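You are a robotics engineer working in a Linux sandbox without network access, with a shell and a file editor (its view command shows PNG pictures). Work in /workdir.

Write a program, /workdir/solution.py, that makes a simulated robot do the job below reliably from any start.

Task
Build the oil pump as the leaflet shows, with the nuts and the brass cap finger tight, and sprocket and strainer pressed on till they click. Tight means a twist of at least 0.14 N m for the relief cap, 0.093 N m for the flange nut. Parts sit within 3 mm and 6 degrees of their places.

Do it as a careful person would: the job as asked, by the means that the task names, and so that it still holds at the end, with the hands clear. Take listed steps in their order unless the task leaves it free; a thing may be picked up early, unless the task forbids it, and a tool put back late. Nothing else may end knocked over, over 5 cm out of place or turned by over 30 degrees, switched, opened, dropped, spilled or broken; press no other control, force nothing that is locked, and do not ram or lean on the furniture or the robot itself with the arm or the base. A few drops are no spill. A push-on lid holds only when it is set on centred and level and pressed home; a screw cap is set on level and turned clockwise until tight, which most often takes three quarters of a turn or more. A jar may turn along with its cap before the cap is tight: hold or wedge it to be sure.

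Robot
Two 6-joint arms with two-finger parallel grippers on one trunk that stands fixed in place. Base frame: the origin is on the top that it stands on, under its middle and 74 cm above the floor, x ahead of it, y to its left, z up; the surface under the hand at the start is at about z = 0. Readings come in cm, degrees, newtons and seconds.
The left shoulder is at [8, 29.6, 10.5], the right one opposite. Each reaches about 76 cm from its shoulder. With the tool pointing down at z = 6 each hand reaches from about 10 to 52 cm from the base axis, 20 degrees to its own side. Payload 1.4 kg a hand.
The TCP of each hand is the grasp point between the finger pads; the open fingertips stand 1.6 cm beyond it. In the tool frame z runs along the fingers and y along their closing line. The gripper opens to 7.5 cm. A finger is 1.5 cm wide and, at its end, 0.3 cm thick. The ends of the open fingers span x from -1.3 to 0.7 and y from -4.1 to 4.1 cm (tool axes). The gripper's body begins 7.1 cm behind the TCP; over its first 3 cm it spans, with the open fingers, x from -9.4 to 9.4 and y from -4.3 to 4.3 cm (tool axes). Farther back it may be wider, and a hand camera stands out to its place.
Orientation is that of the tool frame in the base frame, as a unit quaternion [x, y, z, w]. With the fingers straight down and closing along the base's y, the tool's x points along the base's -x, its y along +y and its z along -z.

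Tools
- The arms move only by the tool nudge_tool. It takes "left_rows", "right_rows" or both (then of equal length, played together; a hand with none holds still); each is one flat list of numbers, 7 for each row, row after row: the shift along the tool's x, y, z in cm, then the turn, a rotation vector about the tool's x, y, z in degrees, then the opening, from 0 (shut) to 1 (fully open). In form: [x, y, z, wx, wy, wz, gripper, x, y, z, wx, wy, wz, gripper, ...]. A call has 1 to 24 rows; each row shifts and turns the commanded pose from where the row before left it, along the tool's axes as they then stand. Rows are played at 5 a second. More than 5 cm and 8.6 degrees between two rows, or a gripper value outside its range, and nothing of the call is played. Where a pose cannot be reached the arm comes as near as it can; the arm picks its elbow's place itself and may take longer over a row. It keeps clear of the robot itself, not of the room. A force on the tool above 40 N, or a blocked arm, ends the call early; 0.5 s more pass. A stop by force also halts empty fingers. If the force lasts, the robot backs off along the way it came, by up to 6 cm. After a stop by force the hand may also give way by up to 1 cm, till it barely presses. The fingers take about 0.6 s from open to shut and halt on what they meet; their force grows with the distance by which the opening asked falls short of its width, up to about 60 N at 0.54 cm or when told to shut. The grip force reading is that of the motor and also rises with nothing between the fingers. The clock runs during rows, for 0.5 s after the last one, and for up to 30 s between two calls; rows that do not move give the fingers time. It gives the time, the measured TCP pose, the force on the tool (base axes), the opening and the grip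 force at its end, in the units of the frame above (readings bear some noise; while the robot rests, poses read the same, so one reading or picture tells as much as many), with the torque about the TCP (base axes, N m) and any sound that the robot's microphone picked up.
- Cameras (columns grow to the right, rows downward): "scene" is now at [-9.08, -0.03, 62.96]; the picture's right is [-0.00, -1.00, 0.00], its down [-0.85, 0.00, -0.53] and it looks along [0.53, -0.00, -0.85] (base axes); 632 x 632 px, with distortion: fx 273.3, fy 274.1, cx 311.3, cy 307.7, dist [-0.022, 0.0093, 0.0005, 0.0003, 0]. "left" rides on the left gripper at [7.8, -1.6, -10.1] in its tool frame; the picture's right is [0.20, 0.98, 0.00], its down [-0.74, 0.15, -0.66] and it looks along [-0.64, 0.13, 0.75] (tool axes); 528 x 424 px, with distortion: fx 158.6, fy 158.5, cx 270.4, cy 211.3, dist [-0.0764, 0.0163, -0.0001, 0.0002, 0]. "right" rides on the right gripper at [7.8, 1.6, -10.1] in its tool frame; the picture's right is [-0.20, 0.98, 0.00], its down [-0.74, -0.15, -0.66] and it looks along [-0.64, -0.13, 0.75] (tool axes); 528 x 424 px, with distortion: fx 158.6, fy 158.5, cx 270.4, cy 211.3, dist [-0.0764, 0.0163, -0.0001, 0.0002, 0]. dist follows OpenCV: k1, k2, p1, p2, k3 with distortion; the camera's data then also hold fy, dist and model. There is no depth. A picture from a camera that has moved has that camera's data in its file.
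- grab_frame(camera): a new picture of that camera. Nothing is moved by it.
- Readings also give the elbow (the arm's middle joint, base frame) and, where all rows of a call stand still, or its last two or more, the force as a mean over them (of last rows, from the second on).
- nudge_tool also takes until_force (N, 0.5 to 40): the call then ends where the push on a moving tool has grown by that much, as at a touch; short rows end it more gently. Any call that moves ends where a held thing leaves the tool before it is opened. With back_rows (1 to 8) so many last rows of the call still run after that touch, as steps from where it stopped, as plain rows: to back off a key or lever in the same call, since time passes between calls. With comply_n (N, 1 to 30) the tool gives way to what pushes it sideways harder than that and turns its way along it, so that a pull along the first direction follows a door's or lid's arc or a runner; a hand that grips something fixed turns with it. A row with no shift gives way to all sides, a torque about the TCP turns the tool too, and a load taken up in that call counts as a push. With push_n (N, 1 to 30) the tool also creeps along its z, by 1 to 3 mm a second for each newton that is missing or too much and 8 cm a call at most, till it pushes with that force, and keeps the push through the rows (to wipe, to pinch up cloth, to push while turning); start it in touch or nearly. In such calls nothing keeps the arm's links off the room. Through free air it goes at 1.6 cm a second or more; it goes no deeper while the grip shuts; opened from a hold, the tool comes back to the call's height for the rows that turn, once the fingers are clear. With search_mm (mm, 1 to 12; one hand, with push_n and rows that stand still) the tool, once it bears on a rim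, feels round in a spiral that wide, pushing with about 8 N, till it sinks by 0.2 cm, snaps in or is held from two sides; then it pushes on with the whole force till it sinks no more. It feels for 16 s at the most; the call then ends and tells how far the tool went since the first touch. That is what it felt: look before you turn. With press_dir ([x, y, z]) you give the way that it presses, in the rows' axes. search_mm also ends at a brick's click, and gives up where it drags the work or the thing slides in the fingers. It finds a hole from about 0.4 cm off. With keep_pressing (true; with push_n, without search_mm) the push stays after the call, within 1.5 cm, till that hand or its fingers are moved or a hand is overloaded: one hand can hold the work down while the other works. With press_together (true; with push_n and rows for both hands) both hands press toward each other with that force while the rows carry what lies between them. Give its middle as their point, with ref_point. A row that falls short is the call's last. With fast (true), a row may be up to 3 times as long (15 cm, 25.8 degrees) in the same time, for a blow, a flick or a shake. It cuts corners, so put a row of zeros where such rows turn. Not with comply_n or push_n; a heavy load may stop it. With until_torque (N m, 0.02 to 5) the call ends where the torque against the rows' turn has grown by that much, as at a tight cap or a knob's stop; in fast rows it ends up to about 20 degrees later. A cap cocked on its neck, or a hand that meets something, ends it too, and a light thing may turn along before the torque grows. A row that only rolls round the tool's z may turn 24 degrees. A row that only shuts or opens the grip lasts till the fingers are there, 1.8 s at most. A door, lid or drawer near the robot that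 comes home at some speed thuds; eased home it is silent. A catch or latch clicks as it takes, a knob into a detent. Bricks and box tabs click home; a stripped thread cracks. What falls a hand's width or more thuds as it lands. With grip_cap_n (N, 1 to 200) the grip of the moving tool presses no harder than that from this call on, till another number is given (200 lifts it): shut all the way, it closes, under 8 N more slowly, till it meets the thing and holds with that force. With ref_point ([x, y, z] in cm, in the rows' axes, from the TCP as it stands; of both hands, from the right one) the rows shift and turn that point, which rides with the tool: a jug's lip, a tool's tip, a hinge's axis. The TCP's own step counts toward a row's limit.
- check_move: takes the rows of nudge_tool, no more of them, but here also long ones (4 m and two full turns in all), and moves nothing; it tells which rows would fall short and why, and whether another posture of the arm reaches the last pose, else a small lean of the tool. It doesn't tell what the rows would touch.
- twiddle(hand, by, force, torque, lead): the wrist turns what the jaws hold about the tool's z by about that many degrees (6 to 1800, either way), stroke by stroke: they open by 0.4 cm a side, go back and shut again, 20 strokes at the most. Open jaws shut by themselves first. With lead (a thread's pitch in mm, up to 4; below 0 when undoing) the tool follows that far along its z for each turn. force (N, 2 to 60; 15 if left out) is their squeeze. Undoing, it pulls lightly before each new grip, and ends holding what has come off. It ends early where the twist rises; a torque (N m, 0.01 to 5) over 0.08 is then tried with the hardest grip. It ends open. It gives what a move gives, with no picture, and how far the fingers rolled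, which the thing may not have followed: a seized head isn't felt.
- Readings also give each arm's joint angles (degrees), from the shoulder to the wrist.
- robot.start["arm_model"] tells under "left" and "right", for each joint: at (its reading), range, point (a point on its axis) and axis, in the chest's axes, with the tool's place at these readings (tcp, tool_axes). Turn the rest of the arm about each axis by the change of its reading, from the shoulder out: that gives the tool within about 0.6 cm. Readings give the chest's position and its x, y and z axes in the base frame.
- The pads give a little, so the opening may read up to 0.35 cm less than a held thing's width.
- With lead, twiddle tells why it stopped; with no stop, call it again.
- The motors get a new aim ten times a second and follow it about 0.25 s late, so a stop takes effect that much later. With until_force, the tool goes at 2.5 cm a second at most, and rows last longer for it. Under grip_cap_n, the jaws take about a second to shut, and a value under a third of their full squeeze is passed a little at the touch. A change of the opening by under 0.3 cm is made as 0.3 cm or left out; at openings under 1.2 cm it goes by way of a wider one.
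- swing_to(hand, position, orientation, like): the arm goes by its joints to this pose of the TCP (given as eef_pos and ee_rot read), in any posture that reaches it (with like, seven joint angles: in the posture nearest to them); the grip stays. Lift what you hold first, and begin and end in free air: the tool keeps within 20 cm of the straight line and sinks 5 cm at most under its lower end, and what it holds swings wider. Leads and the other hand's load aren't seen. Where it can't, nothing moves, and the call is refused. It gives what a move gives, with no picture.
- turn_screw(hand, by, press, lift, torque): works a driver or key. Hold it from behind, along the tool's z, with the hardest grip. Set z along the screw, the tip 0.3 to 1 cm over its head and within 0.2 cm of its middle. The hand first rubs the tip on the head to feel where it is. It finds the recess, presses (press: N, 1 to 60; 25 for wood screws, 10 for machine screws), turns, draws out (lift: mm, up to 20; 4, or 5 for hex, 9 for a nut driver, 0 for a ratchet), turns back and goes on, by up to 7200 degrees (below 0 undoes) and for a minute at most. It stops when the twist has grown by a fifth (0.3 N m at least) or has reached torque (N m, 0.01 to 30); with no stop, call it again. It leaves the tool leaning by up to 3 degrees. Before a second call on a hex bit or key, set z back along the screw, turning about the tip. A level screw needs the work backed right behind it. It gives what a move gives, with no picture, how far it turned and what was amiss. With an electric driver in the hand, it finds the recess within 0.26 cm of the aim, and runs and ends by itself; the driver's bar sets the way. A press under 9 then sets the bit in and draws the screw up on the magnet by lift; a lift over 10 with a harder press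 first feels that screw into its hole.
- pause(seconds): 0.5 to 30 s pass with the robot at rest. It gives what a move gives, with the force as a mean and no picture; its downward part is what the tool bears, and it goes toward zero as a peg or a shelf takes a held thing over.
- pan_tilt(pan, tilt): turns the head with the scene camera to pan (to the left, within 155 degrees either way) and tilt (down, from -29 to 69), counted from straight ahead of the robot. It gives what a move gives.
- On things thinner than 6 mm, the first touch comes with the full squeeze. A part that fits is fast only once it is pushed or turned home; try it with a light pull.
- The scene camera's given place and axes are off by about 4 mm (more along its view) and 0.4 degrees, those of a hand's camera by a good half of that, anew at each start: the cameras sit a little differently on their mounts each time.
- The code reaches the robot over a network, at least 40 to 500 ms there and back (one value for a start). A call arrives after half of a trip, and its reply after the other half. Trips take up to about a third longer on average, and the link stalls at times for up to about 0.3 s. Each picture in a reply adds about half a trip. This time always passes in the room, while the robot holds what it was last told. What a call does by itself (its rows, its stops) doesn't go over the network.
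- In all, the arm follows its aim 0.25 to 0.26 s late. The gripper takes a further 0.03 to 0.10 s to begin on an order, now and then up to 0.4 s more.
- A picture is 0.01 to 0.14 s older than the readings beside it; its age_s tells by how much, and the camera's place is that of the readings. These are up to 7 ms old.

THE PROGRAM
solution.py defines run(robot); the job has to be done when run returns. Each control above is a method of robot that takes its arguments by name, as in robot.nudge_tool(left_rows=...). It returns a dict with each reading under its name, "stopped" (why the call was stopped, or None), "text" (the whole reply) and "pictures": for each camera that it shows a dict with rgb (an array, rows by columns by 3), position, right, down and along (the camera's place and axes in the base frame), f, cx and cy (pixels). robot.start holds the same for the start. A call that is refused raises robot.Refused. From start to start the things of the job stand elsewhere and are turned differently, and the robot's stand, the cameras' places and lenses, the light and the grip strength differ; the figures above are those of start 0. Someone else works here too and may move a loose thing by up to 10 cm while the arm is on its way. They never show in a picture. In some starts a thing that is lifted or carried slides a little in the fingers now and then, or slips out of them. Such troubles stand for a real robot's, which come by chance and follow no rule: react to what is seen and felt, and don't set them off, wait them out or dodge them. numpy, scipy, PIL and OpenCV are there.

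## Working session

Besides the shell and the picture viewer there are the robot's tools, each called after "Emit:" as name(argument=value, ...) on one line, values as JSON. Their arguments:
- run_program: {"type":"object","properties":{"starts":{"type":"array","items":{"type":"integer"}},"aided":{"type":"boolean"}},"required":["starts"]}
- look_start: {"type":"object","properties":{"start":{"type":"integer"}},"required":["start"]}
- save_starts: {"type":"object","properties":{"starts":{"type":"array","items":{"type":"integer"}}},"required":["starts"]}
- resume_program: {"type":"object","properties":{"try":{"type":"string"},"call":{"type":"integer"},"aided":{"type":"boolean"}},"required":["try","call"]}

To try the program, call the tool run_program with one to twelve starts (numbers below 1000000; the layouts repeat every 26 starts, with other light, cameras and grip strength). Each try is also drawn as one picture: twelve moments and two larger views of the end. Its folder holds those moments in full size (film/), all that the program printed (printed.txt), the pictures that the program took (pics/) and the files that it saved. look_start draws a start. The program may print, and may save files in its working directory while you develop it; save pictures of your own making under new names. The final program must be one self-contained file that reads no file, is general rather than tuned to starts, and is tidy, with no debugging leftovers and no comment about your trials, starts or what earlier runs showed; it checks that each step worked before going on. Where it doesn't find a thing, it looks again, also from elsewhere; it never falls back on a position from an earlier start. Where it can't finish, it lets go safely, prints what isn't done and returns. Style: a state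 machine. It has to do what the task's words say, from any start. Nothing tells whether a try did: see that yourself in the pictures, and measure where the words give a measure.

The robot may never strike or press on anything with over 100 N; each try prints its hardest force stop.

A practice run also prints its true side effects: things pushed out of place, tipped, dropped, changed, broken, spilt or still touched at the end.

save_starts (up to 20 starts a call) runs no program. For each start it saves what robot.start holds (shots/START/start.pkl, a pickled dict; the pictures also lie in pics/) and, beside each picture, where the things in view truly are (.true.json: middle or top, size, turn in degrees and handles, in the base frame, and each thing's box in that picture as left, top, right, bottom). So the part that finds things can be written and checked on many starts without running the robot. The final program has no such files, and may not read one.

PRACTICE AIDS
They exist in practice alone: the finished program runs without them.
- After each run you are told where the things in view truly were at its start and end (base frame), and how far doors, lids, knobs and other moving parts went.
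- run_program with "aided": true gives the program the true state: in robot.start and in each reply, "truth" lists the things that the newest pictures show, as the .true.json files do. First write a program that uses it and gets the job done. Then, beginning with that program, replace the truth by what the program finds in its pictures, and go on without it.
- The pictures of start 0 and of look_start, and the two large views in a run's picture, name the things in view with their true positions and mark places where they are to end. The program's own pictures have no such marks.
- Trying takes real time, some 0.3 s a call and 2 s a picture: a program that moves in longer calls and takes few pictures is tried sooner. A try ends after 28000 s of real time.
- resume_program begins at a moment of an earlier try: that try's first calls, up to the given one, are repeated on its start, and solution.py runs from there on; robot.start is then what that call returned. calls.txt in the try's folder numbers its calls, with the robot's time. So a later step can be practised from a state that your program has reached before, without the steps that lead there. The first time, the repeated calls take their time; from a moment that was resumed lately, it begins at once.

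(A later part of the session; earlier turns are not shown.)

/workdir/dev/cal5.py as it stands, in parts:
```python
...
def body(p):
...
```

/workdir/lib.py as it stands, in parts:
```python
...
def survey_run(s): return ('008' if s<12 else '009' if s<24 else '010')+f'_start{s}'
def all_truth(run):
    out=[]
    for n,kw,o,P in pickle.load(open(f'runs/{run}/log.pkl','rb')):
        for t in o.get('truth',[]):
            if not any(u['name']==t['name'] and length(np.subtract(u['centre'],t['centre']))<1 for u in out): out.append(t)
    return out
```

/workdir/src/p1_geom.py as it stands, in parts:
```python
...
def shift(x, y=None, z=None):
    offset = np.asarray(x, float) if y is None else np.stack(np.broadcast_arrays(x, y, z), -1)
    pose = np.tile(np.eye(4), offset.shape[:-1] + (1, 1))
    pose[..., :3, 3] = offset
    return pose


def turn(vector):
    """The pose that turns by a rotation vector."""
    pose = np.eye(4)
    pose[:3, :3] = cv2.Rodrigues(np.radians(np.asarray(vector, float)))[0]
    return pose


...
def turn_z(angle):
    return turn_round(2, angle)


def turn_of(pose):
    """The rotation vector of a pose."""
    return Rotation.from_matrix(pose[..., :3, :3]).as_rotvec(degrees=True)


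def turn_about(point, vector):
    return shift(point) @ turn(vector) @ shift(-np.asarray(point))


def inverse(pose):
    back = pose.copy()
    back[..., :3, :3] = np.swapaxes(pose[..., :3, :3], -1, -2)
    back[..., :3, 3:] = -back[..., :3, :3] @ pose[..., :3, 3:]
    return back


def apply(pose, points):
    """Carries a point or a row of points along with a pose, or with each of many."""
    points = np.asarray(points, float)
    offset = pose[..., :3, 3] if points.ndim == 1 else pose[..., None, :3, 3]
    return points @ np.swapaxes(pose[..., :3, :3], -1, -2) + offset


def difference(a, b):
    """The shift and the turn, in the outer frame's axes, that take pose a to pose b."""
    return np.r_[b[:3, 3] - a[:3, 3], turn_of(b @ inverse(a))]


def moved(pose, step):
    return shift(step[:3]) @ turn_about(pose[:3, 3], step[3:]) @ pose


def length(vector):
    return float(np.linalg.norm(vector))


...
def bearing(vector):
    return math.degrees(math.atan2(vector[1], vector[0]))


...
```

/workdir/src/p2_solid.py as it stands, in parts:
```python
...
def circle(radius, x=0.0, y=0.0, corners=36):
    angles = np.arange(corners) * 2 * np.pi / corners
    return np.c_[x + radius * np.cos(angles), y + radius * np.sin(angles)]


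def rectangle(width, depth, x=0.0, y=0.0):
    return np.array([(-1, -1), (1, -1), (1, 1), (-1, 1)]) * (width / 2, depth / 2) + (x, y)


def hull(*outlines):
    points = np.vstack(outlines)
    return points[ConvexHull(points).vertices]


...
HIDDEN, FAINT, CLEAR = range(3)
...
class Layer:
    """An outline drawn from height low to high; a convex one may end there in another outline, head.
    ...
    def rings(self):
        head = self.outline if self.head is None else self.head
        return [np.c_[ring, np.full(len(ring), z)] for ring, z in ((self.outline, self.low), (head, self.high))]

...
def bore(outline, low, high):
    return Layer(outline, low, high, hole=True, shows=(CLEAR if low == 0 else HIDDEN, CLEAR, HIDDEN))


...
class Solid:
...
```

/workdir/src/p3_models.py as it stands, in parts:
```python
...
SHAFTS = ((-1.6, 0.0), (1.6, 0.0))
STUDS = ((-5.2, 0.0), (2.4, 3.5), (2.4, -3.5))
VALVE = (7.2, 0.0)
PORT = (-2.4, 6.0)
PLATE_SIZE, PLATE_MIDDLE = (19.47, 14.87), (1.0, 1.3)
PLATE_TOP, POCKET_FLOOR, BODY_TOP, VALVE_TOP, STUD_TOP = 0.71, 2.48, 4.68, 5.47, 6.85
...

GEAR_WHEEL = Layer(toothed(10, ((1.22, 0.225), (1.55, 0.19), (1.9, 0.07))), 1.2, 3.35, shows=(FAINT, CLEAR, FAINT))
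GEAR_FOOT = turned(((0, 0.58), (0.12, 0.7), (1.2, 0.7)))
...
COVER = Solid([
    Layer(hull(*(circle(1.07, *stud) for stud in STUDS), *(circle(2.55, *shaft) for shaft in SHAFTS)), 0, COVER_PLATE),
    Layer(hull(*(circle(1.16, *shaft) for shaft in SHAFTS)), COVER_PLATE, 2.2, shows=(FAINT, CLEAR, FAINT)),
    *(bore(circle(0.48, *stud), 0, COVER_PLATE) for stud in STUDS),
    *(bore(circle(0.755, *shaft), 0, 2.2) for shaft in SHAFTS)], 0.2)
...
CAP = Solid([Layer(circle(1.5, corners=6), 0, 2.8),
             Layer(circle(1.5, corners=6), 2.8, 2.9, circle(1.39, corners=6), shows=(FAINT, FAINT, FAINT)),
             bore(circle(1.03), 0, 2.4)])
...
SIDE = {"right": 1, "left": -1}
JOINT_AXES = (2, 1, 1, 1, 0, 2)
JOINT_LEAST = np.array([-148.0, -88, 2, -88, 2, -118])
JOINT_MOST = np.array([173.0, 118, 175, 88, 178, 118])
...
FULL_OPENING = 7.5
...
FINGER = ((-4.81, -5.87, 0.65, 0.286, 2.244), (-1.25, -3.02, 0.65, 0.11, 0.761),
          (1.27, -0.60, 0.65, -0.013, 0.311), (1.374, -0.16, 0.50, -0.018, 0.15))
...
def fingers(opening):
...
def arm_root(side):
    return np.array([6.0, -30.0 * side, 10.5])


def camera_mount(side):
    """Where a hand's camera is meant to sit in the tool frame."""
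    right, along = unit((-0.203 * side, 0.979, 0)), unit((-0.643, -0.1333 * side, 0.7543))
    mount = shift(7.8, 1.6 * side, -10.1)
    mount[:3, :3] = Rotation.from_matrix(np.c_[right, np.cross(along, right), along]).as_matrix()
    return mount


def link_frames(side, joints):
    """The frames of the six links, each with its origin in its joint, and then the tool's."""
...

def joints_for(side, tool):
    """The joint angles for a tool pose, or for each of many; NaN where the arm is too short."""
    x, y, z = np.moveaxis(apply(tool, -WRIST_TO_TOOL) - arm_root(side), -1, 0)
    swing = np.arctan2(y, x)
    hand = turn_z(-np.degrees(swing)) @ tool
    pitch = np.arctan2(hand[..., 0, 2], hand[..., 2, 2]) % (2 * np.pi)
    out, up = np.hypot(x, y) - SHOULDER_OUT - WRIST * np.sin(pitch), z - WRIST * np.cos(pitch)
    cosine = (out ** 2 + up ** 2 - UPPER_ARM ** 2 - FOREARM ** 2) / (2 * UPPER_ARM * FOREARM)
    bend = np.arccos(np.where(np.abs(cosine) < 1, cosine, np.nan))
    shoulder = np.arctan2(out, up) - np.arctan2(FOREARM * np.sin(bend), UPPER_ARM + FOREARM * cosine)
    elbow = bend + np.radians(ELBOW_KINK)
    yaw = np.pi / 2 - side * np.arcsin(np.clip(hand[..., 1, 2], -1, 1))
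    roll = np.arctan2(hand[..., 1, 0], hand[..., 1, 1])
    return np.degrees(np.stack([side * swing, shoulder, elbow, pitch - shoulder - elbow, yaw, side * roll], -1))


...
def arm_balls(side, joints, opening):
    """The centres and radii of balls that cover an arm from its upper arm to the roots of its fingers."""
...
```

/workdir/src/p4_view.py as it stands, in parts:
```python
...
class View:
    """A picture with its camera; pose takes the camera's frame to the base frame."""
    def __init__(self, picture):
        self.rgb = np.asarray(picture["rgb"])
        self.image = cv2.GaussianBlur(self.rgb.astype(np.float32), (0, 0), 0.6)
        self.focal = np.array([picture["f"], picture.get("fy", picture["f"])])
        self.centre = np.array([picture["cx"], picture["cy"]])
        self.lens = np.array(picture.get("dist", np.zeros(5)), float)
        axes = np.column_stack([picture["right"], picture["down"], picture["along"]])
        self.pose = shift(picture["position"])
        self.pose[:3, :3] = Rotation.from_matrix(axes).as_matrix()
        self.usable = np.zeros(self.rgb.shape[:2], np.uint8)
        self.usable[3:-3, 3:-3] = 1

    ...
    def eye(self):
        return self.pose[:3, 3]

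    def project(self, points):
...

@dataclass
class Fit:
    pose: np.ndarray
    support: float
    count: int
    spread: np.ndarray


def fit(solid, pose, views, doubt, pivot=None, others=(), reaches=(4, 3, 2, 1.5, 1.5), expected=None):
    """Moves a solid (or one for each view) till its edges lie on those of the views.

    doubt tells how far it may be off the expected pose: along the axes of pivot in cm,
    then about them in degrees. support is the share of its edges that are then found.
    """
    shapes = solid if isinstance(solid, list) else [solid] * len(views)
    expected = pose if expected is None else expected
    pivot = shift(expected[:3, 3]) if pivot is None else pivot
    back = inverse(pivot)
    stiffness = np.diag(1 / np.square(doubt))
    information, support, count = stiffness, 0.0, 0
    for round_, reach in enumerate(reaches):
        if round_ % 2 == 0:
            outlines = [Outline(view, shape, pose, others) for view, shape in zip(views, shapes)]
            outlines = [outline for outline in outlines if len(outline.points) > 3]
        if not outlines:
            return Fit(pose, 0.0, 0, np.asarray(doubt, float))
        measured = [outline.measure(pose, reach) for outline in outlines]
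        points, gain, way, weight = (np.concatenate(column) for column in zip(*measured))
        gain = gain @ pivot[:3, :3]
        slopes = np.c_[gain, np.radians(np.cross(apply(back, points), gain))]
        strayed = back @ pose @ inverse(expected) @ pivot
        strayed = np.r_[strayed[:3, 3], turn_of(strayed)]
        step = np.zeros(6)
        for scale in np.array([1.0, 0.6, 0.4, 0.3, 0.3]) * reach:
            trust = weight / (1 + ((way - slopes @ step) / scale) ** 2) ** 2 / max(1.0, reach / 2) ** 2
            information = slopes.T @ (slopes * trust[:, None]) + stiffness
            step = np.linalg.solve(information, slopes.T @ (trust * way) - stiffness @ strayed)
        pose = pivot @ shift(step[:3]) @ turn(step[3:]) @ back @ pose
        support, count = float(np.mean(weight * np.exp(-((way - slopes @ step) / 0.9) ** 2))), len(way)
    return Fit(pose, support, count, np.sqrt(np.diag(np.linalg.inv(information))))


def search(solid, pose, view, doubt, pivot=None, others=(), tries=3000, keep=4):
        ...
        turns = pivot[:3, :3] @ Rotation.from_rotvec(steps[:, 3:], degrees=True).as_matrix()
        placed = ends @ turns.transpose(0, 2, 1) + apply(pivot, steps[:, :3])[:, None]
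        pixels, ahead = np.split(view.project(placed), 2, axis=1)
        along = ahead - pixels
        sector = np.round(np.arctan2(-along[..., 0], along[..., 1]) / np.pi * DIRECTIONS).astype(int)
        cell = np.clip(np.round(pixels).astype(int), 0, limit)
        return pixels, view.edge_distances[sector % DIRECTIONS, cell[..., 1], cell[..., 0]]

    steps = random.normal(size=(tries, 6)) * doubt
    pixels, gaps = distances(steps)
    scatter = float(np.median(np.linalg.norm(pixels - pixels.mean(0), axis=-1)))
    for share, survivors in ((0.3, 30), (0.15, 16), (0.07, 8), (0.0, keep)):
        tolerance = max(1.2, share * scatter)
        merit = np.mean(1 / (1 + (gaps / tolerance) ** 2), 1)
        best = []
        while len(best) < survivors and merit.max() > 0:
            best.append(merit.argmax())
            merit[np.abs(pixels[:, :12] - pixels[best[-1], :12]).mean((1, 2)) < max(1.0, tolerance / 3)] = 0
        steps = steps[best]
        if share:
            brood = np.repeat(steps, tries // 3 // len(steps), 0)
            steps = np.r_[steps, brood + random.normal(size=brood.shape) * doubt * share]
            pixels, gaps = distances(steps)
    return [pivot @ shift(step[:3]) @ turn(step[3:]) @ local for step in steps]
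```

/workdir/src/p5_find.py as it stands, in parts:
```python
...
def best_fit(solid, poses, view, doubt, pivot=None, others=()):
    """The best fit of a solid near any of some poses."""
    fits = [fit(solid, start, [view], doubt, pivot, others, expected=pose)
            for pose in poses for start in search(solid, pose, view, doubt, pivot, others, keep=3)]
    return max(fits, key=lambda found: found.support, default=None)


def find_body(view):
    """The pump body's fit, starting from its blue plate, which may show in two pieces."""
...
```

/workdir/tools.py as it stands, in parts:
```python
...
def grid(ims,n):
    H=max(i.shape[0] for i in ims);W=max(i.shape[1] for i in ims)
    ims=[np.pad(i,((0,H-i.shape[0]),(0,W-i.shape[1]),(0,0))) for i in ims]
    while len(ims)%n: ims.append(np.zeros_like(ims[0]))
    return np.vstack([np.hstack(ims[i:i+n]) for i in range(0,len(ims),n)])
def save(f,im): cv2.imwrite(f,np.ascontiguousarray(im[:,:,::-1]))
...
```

```bash
cd /workdir && python3 - <<'E'
s=open('src/p4_view.py').read()
s=s.replace('''np.array([picture["cx"], picture["cy"]])''','''np.array([picture["cx"], picture["cy"]]) - 0.5''')
s=s.replace("    spread: np.ndarray\n","    doubt: np.ndarray\n")
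s=s.replace('''    then about them in degrees. support is the share of its edges that are then found.''','''    then about them in degrees, or as a covariance. support is the share of its edges found.''')
s=s.replace("    stiffness = np.diag(1 / np.square(doubt))\n","    stiffness = np.linalg.inv(covariance(doubt))\n")
s=s.replace("return Fit(pose, 0.0, 0, np.asarray(doubt, float))","return Fit(pose, 0.0, 0, covariance(doubt))")
s=s.replace("np.sqrt(np.diag(np.linalg.inv(information))))","np.linalg.inv(information))")
s=s.replace('''@dataclass
class Fit:''','''def covariance(doubt):
    return np.asarray(doubt, float) if np.ndim(doubt) == 2 else np.diag(np.square(doubt))


@dataclass
class Fit:''')
s=s.replace("    steps = random.normal(size=(tries, 6)) * doubt\n","    scale = np.linalg.cholesky(covariance(doubt)).T\n    steps = random.normal(size=(tries, 6)) @ scale\n")
s=s.replace("random.normal(size=brood.shape) * doubt * share","random.normal(size=brood.shape) @ scale * share")
open('src/p4_view.py','w').write(s)
s=open('src/p3_models.py').read()
a=s.index('PLATE_SIZE, PLATE_MIDDLE =');b=s.index('GEAR_WHEEL =')
s=s[:a]+'''PLATE_SIZE, PLATE_MIDDLE = (19.6, 15.0), (1.0, 1.32)
PLATE_TOP, POCKET_FLOOR, BODY_TOP, VALVE_TOP, STUD_TOP = 0.7, 2.51, 4.73, 5.5, 6.88
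COVER_PLATE = 0.8


def body_outline(inset):
    return hull(*(circle(radius - inset, x, y) for radius, x, y in (
        (1.27, -5.24, 0), (1.49, 2.38, -3.28), (1.76, 7.14, 0.02), (1.7, -2.35, 5.92), (1.39, -2.5, -2.29))))


BODY = Solid([
    Layer(rectangle(*PLATE_SIZE, *PLATE_MIDDLE), 0, PLATE_TOP - 0.13, shows=(FAINT, FAINT, HIDDEN)),
    Layer(rectangle(*np.subtract(PLATE_SIZE, 0.15), *PLATE_MIDDLE), PLATE_TOP - 0.13, PLATE_TOP,
          shows=(HIDDEN, FAINT, HIDDEN)),
    *(Layer(circle(0.72, PLATE_MIDDLE[0] + x, PLATE_MIDDLE[1] + y), PLATE_TOP, PLATE_TOP + 0.12,
            shows=(CLEAR, FAINT, HIDDEN)) for x in (-8.6, 8.6) for y in (-6.3, 6.3)),
    *(Layer(circle(0.55, PLATE_MIDDLE[0] + x, PLATE_MIDDLE[1] + y), PLATE_TOP + 0.12, PLATE_TOP + 0.55,
            shows=(HIDDEN, HIDDEN, HIDDEN)) for x in (-8.6, 8.6) for y in (-6.3, 6.3)),
    Layer(body_outline(0), PLATE_TOP, BODY_TOP - 0.07, shows=(HIDDEN, CLEAR, HIDDEN)),
    Layer(body_outline(0.07), BODY_TOP - 0.07, BODY_TOP, shows=(HIDDEN, FAINT, HIDDEN)),
    Layer(circle(1.0, *VALVE), BODY_TOP, VALVE_TOP, shows=(CLEAR, FAINT, FAINT)),
    *(Layer(circle(0.38, *stud), BODY_TOP, STUD_TOP, shows=(CLEAR, FAINT, FAINT)) for stud in STUDS),
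    *(bore(circle(1.99, *shaft), POCKET_FLOOR, BODY_TOP) for shaft in SHAFTS),
    *(bore(circle(0.73, *shaft), PLATE_TOP, POCKET_FLOOR) for shaft in SHAFTS),
    bore(circle(0.71, *VALVE), 1.0, VALVE_TOP),
    bore(circle(0.815, *PORT), 1.0, BODY_TOP)], 0.25)

'''+s[b:]
s=s.replace('''def joints_for(side, tool):''','''def joint_motions(side, joints, point):
    """How a point of the tool shifts (cm) and the tool turns for a radian of each joint: one row a joint."""
    frames = link_frames(side, joints)
    axes = np.stack([frame[..., :3, axis] * (1 if axis == 1 else side) for frame, axis in zip(frames, JOINT_AXES)], -2)
    levers = np.stack([apply(frames[6], point) - frame[..., :3, 3] for frame in frames[:6]], -2)
    return np.concatenate([np.cross(axes, levers), axes], -1)


def joints_for(side, tool):''')
open('src/p3_models.py','w').write(s)
E
cat > src/p6_arm.py <<'E'
# ---------------------------------------------------------------------------
# An arm. Its readings come from its motors, so it learns how far the hand lies
# off them from the pictures that its camera takes of the pump body.
# ---------------------------------------------------------------------------

class Setback(Exception):
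    """A step did not work out."""


ROW_SHIFT, ROW_TURN, ROWS_IN_CALL = 4.0, 8.0, 24
HAND_MIDDLE = (-4.4, 0.0, -11.0)
SAG = np.array([0, 0.011, 0, 0.038, 0.06, 0])
SLACK = np.array([0.12, 0, 0, 0, 0.03, 0.065])
JOINT_STIFFNESS = np.radians([80, 80, 80, 10, 10, 10])
# The errors: of the six joints' zeros, of the root's place and tilt, and of the hand in the present posture.
ZEROS, ROOT, POSTURE = slice(0, 6), slice(6, 11), slice(11, 17)
ERROR_MEAN = np.r_[np.zeros(6), 0, 0, -0.35, 0, -0.8, np.zeros(6)]
ERROR_SPREAD = np.r_[1.2, 0.6, 0.9, 2.0, 1.8, 2.6, 0.6, 0.6, 0.2, 0.25, 0.3, 0.05, 0.05, 0.05, 0.2, 0.2, 0.2]


class Arm:
    def __init__(self, robot, readings, name):
        self.robot, self.readings, self.name, self.side = robot, readings, name, SIDE[name]
        self.mount = camera_mount(self.side)
        self.errors, self.doubt = ERROR_MEAN.copy(), covariance(ERROR_SPREAD)
        self.slack = np.zeros(6)
        self.aim = self.joints
        self.opening = FULL_OPENING
        self.load = None

    @property
    def joints(self):
        tool = shift(self.readings[self.name + "_eef_pos"])
        tool[:3, :3] = Rotation.from_quat(self.readings[self.name + "_ee_rot"]).as_matrix()
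        solved = joints_for(self.side, tool)
        read = np.delete(self.readings[self.name + "_joint angles"], 2)
        return solved if np.abs(solved - read).max() < 3 else read

    @property
    def width(self):
        return self.readings[self.name + "_grip_width"]

    @property
    def pose(self):
        return self.pose_at(self.joints + self.slack)

    @property
    def goal(self):
        return self.pose_at(self.aim + self.slack)

    def _frames(self, errors):
        root = errors[ROOT]
        return (shift(root[:3]) @ turn_about(arm_root(self.side), (*root[3:], 0)),
                shift(errors[POSTURE][:3]) @ turn(errors[POSTURE][3:]))

    def _sag(self, joints):
        return -SAG * joint_motions(self.side, joints, HAND_MIDDLE)[..., 2]

    def pose_at(self, joints, errors=None):
        """Where the tool truly is at these motor angles."""
        errors = self.errors if errors is None else errors
        root, hand = self._frames(errors)
        return root @ link_frames(self.side, joints + errors[ZEROS] + self._sag(joints))[6] @ hand

    def joints_at(self, pose):
        """The motor angles that truly bring the tool to a pose, or to each of many."""
        root, hand = self._frames(self.errors)
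        joints = joints_for(self.side, inverse(root) @ pose @ inverse(hand)) - self.errors[ZEROS]
        return joints - self._sag(joints)

    def balls_at(self, joints, opening):
        centres, radii = arm_balls(self.side, joints + self.errors[ZEROS] + self._sag(joints), opening)
        return apply(self._frames(self.errors)[0], centres), radii

    def follow(self, waypoints, pace=ROW_SHIFT, **options):
        """Moves through motor angles, by at most pace cm a row."""
        path = [self.aim]
        for waypoint in np.clip(waypoints, JOINT_LEAST, JOINT_MOST):
            if np.isnan(waypoint).any():
                raise Setback(f"the {self.name} arm is too short")
            poses = link_frames(self.side, np.linspace(path[-1], waypoint, 9))[6]
            steps = inverse(poses[:-1]) @ poses[1:]
            size = max(np.linalg.norm(steps[:, :3, 3], axis=1).max() / pace,
                       np.linalg.norm(turn_of(steps), axis=1).max() / ROW_TURN)
            path.extend(np.linspace(path[-1], waypoint, int(8 * size) + 2)[1:])
        for first in range(0, len(path) - 1, ROWS_IN_CALL):
            self._play(np.array(path[first:first + ROWS_IN_CALL + 1]), options)

    def _play(self, path, options):
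        poses = link_frames(self.side, path)[6]
        steps = inverse(poses[:-1]) @ poses[1:]
        rows = np.c_[steps[:, :3, 3], turn_of(steps), np.full(len(steps), self.opening / FULL_OPENING)]
        before = self.joints
        reply = self.robot.nudge_tool(**{self.name + "_rows": rows.ravel().tolist()}, **options)
        self.readings.update(reply)
        after = self.joints
        passed = np.where(np.abs(path[1:] - path[-1]) > 0.6, path[1:], after)
        for change in np.diff(np.vstack([before, passed, after]), axis=0):
            self.slack = np.clip(self.slack - change, -SLACK, SLACK)
        self._forget_posture(np.abs(after - before).sum())
        self.aim = after if reply["stopped"] else path[-1]
        if reply["stopped"]:
            raise Setback(f"the {self.name} arm was stopped: {reply['stopped']}")

    def _forget_posture(self, travel):
        kept = np.ones(len(self.errors))
        kept[POSTURE] = math.exp(-0.1 - travel / 60)
        self.errors = self.errors * kept
        self.doubt = self.doubt * np.outer(kept, kept) + covariance(ERROR_SPREAD * np.sqrt(1 - kept ** 2))

    def move(self, *poses, pace=ROW_SHIFT, **options):
        """Moves the tool's goal through poses along straight lines."""
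        line = [self.goal]
        for pose in poses:
            start, step = line[-1], difference(line[-1], pose)
            number = int(max(length(step[:3]) / pace, length(step[3:]) / ROW_TURN) * 1.03) + 1
            line += [moved(start, step * (k + 1) / number) for k in range(number)]
        self.follow(self.joints_at(np.array(line[1:])) - self.slack, pace, **options)

    def settle(self, pose, within=0.05, tries=5, point=(0, 0, 0)):
        """Corrects for the joints' friction till a point of the tool is where the pose puts it."""
        for _ in range(tries):
            miss = apply(pose, point) - apply(self.pose, point)
            if length(miss * (1, 1, 0.5)) < within and length(difference(self.pose, pose)[3:]) < 1.0:
                return
            wanted = self.joints_at(pose)
            needed = wanted - self.joints - self.slack
            wanted += np.where(np.abs(needed) > 0.04, np.sign(needed) * SLACK, -self.slack)
            lag = self.aim - self.joints
            self.follow([wanted + np.clip(np.where((lag * needed < 0) & (np.abs(needed) > 0.1), 0, lag), -2, 2)])

    def set_opening(self, opening, **options):
        self.opening = float(np.clip(opening, 0, FULL_OPENING))
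        self.follow([self.aim], **options)

    def _picture(self):
        view = View(self.robot.grab_frame(camera=self.name)["pictures"][self.name])
        view.pose = self.mount
        view.usable[int(view.centre[1] + 0.3 * view.focal[1]):] = 0
        return view

    def look(self):
        """A picture from the hand's camera, with the hand's own parts left out."""
        view = self._picture()
        for layer, _ in fingers(round(self.width, 1)).layers:
            corners = np.vstack(layer.rings())
            if layer.low == FINGER[0][0]:
                corners = np.r_[corners, corners - (0, 0, 1.7)]
            cv2.fillConvexPoly(view.usable, cv2.convexHull(np.round(view.project(corners)).astype(np.int32)), 0)
        view.usable = cv2.erode(view.usable, np.ones((3, 3), np.uint8))
        view.pose = self.pose @ self.mount
        return view

    def find_camera(self):
        """Finds how the camera sits on the hand from pictures of the fingers."""
        views, shapes = [], []
        for opening in (FULL_OPENING, 1.2, 3.4):
            self.set_opening(opening)
            views.append(self._picture())
            shapes.append(fingers(round(self.width, 2)))
        found = fit(shapes, np.eye(4), views, (0.17, 0.17, 0.17, 0.12, 0.12, 0.12), shift(views[0].eye),
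                    reaches=(6, 5, 3, 2, 1.5, 1.5))
        if found.support > 0.4:
            self.mount = inverse(found.pose) @ self.mount

    def take_bearings(self, view, body, others=()):
        """Learns from where the pump body shows in a fresh view, and corrects the view's pose."""
        joints, tool = self.joints + self.slack, self.pose

        def seeming(pose):
            strayed = inverse(body) @ pose
            return np.r_[strayed[:3, 3], turn_of(strayed)]

        slopes = np.column_stack([seeming(tool @ inverse(self.pose_at(joints, self.errors + 0.01 * nudge)) @ body) / 0.01
                                  for nudge in np.eye(len(self.errors))])
        doubt = slopes @ self.doubt @ slopes.T
        found = fit(BODY, body, [view], doubt, body, others)
        if found.support < 0.62 or np.trace(doubt[:3, :3]) > 0.1:
            found = max(found, best_fit(BODY, [body], view, doubt, body, others), key=lambda one: one.support)
        if found.support < 0.5 or found.count < 80:
            return False
        gain = self.doubt @ slopes.T @ np.linalg.inv(doubt)
        self.errors = self.errors + gain @ seeming(found.pose)
        self.doubt = self.doubt - gain @ (doubt - found.doubt) @ gain.T
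        self.errors += gain @ (seeming(found.pose) - seeming(tool @ inverse(self.pose) @ body))
        view.pose = self.pose @ self.mount
        return True
E
cat > tmp/a.py <<'E'
from lib import *
import time
class Fake:
    def __init__(s,L): s.it=iter(L)
    def grab_frame(s,camera): return {'pictures':{camera:s.c}}
for s in [5,6,8,9,12,16,17,20]:
    V=views(f'011_start{s}');B=find_body(View(V[9][1])).pose
    for h,F in (('left',V[3:6]),('right',V[6:9])):
        r=Fake([]);rd=dict(V[0][2]);arm=Arm(r,rd,h);it=iter(F)
        def so(o): k,r.c,o=next(it);rd.update(o)
        arm.set_opening=so;arm.find_camera();E=[];t=time.time()
        for k,c,o in [x for x in V[10:] if x[0]==h][:22]:
            q0=arm.joints;rd.update(o);r.c=c;arm.slack=-np.sign(arm.joints-q0)*SLACK;arm._forget_posture(np.abs(arm.joints-q0).sum())
            T=arm.pose;ok=arm.take_bearings(arm.look(),B);d=difference(T,arm.pose);E.append((length(d[:3]),length(d[3:])) if ok else (-1,-1))
        E=np.array(E);print(s,h,difference(camera_mount(arm.side),arm.mount).round(2),(E[:8,0]*10).round(1),E[8:].mean(0).round(2),E[8:].max(0).round(2),(E[:,0]<0).sum(),arm.errors[:11].round(1),round(time.time()-t))
E
python3 tmp/a.py
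```

```text
5 left [ 0.08 -0.25  0.1   0.02  0.02  0.04] [11.7  1.7  1.8  1.   1.   0.8  1.3  1.3] [0.07 0.19] [0.14 0.34] 0 [ 0.2  0.   0.5  1.9  0.  -1.   1.3  0.  -0.3  0.3 -0.8] 3
5 right [ 0.18 -0.06  0.06  0.05  0.03  0.15] [5.2 1.1 1.2 1.5 0.6 1.  0.8 0.8] [0.07 0.2 ] [0.13 0.3 ] 0 [-0.8  0.1  0.  -0.6 -1.5  4.5 -0.2 -0.3 -0.3 -0.1 -1. ] 3
6 left [ 0.15  0.01 -0.18 -0.01 -0.    0.1 ] [22.1  4.8  1.   0.4  0.5  0.3  0.9  1. ] [0.09 0.21] [0.15 0.43] 0 [ 0.1 -0.2 -0.   2.4  1.7 -2.9  1.9 -0.8 -0.5  0.2 -0.8] 3
6 right [-0.05 -0.05  0.32  0.02  0.06 -0.04] [12.3  0.3  0.5  1.4  0.4  0.3  1.7  0.5] [0.07 0.18] [0.14 0.36] 0 [ 0.2  0.1  0.3 -1.2  0.1 -4.4  0.8 -0.1 -0.2 -0.1 -0.9] 3
8 left [-0.1   0.08  0.02 -0.02 -0.04 -0.  ] [10.3  1.4  2.1  0.8  0.7  1.   0.7  0.5] [0.08 0.3 ] [0.15 0.58] 0 [ 0.9  0.1 -0.   1.6  2.5  0.6  1.  -0.5 -0.4 -0.  -0.9] 2
8 right [-0.21 -0.1   0.19 -0.05  0.01 -0.04] [12.   0.8  1.6  1.5  0.9  0.8  1.   1.1] [0.06 0.17] [0.12 0.27] 0 [-0.4 -0.1 -0.  -2.4  0.3  2.3 -1.  -0.3 -0.1  0.  -0.6] 3
9 left [-0.21  0.03  0.29 -0.01  0.03  0.03] [18.2  1.8  1.6  1.3  1.7  1.1  0.8  0.7] [0.07 0.18] [0.12 0.34] 0 [ 0.1  0.5  0.2 -2.5  0.5 -2.  -0.4 -0.8  0.   0.1 -1.1] 2
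9 right [ 0.03 -0.14  0.22  0.04  0.08  0.02] [11.8  2.6  1.9  0.9  1.   1.9  0.9  1. ] [0.06 0.18] [0.1  0.39] 0 [ 0.  -0.   0.1  1.8  0.6  0.2  1.  -0.4 -0.3 -0.1 -0.7] 2
12 left [-0.18  0.22  0.07  0.1   0.01 -0.01] [10.2  4.   0.9  0.3  0.9  1.4  0.7  1.6] [0.09 0.2 ] [0.12 0.44] 0 [ 0.3  0.2 -0.1 -1.4  0.3  0.7 -1.1  0.2 -0.2  0.2 -0.8] 2
12 right [ 0.47  0.14 -0.18  0.07  0.03 -0.05] [3.9 1.4 0.9 1.5 0.7 0.7 0.8 1.3] [0.07 0.21] [0.15 0.35] 0 [ 0.   0.1  0.3 -0.   1.2  3.1 -0.6  0.1 -0.1 -0.  -0.8] 2
16 left [ 0.4  -0.07 -0.16 -0.08  0.05  0.01] [11.7  3.6  0.7  1.2  0.9  0.9  0.7  0.3] [0.07 0.21] [0.13 0.44] 0 [ 0.5  0.7 -0.1 -2.2  2.2 -1.  -1.1 -1.   0.1  0.1 -1. ] 2
16 right [ 0.22  0.01 -0.08 -0.08  0.03 -0.05] [9.6 0.8 2.9 0.9 0.6 1.2 0.7 0.8] [0.06 0.2 ] [0.12 0.44] 0 [-0.2 -0.1  0.1 -3.1 -1.1 -1.9 -1.2 -0.8 -0.1 -0.3 -0.8] 2
17 left [-0.03  0.08  0.27 -0.06 -0.04  0.04] [10.   5.3  1.7  0.8  0.6  0.8  0.7  1. ] [0.07 0.25] [0.14 0.55] 0 [-0.6  0.2  0.1 -0.9 -2.4 -2.8 -0.9  0.5 -0.3  0.1 -0.9] 3
17 right [-0.3  -0.13  0.19 -0.17 -0.04  0.1 ] [7.5 2.6 1.6 0.7 0.5 0.6 0.6 0.7] [0.09 0.21] [0.17 0.53] 0 [-0.5  0.2 -0.5 -0.1 -0.4 -2.2 -1.   0.5 -0.3 -0.1 -0.6] 4
20 left [-0.01 -0.11  0.12 -0.01  0.03  0.09] [7.9 1.8 0.5 1.  1.5 0.3 1.1 0.4] [0.08 0.2 ] [0.15 0.44] 0 [ 0.4  0.5 -0.1 -2.3  0.7  0.3 -1.2  0.3 -0.3  0.2 -1.2] 3
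20 right [ 0.21  0.1  -0.49 -0.07 -0.06 -0.03] [3.8 1.1 2.1 1.6 0.8 1.5 0.9 1.1] [0.08 0.27] [0.21 0.39] 0 [-0.5  0.2 -0.5  0.6 -1.6  0.2 -0.3 -0.  -0.3 -0.1 -0.7] 3
```

```bash
cd /workdir && cat > tmp/b.py <<'E'
from lib import *
Bs=pickle.load(open('tmp/bodies.pkl','rb'))
f=lambda T:(T[0,3].round(2).item(),T[1,3].round(2).item(),round(bearing(T[:3,0]),1))
for s in [5,6,8,9,12,16,17,20]:
    V=views(f'011_start{s}');W=views(survey_run(s))
    print(s,V[0][2]['head pan, tilt'],V[9][2]['head pan, tilt'],[f(find_body(View(v[1])).pose) for v in (V[0],V[9],W[9],W[10],W[11])],round(find_body(View(V[9][1])).support,2))
    T=[t for t in all_truth(survey_run(s)) if t['name'] in('pump cover','relief cap')]
    for t in T:
        S=COVER if 'cover' in t['name'] else CAP
        v=View(W[10][1]);ft=best_fit(S,[shift(*t['centre'][:2],t['foot_top_z'][0])@turn_z(t['yaw']+a)@shift(-(S.least+S.most)/2*[1,1,0]) for a in (0,180)],v,(.7,.7,.01,.01,.01,5));print('    ',t['name'],(apply(ft.pose,(S.least+S.most)/2)-t['centre']).round(2),round(ft.support,2))
E
python3 tmp/b.py
```

```text
5 [0.4, 60.0] [0.4, 60.0] [(39.25, 4.93, -90.2), (39.25, 4.93, -90.2), (39.29, 4.77, -90.1), (39.29, 4.94, -90.2), (39.18, 5.13, -90.2)] 0.85
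     pump cover [ 0.24  0.06 -0.  ] 0.81
     relief cap [ 0.26  0.11 -0.05] 0.83
6 [2.3, 56.7] [2.3, 56.7] [(40.18, -5.27, -89.8), (40.17, -5.26, -89.8), (39.95, -5.53, -89.8), (40.16, -5.26, -89.8), (40.17, -4.93, -90.1)] 0.77
     pump cover [ 0.94 -0.12  0.  ] 0.7
     relief cap [ 1.36 -0.53 -0.05] 0.81
8 [6.2, 46.5] [6.2, 46.5] [(39.29, 4.56, -90.3), (39.29, 4.55, -90.3), (39.26, 4.55, -90.3), (39.37, 4.52, -90.2), (39.47, 4.52, -90.2)] 0.82
     pump cover [ 0.25 -0.36 -0.  ] 0.81
     relief cap [ 0.06 -0.68 -0.05] 0.73
9 [1.1, 58.7] [1.1, 58.7] [(39.37, -5.54, -90.0), (39.37, -5.54, -90.1), (39.08, -5.59, -90.2), (39.37, -5.54, -90.1), (39.59, -5.44, -90.1)] 0.82
     pump cover [ 0.35 -0.55  0.  ] 0.7
     relief cap [ 0.42 -0.64 -0.05] 0.76
12 [3.5, 53.9] [3.5, 53.9] [(38.42, 4.99, -90.2), (38.42, 4.99, -90.2), (38.44, 5.03, -90.2), (38.43, 5.0, -90.2), (38.54, 4.94, -90.0)] 0.8
     pump cover [-0.42 -0.06 -0.  ] 0.81
     relief cap [-0.53  0.22 -0.05] 0.74
16 [-0.7, 57.1] [-0.7, 57.1] [(39.0, -5.75, -89.9), (38.99, -5.74, -89.9), (38.62, -5.51, -90.0), (38.96, -5.76, -90.0), (39.38, -5.95, -90.0)] 0.78
     pump cover [-0.16 -0.68 -0.  ] 0.79
     relief cap [ 0.22 -1.03 -0.05] 0.72
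17 [3.0, 58.6] [3.0, 58.6] [(38.4, 5.28, -90.1), (38.4, 5.27, -90.3), (38.7, 5.23, -90.1), (38.46, 5.29, -90.1), (38.27, 5.26, -90.2)] 0.77
     pump cover [-0.28  0.27 -0.  ] 0.74
     relief cap [-0.43  0.54 -0.05] 0.66
20 [8.9, 53.3] [8.9, 53.3] [(38.75, 5.14, -90.1), (38.75, 5.14, -90.1), (38.94, 5.17, -90.1), (38.75, 5.13, -90.1), (38.58, 5.08, -90.2)] 0.83
     pump cover [-0.21  0.06 -0.  ] 0.82
     relief cap [-0.33  0.17 -0.05] 0.72
```

```bash
cd /workdir && ls runs/011_start5/film | head -20; python3 - <<'E'
from lib import *
import glob
fs=sorted(glob.glob('runs/011_start5/film/*'))
ims=[cv2.imread(f)[:,:,::-1] for f in (fs[3],fs[-1])]
ims=[cv2.resize(i,None,fx=600/i.shape[0],fy=600/i.shape[0],interpolation=cv2.INTER_AREA) for i in ims]
ims.append(views(survey_run(5))[10][1]['rgb'])
save('tmp/a.png',grid(ims[::2],2))
E
```

```text
00_0s.png
01_20s.png
02_37s.png
03_67s.png
04_86s.png
05_115s.png
06_139s.png
07_186s.png
08_226s.png
09_283s.png
10_343s.png
11_404s.png
```

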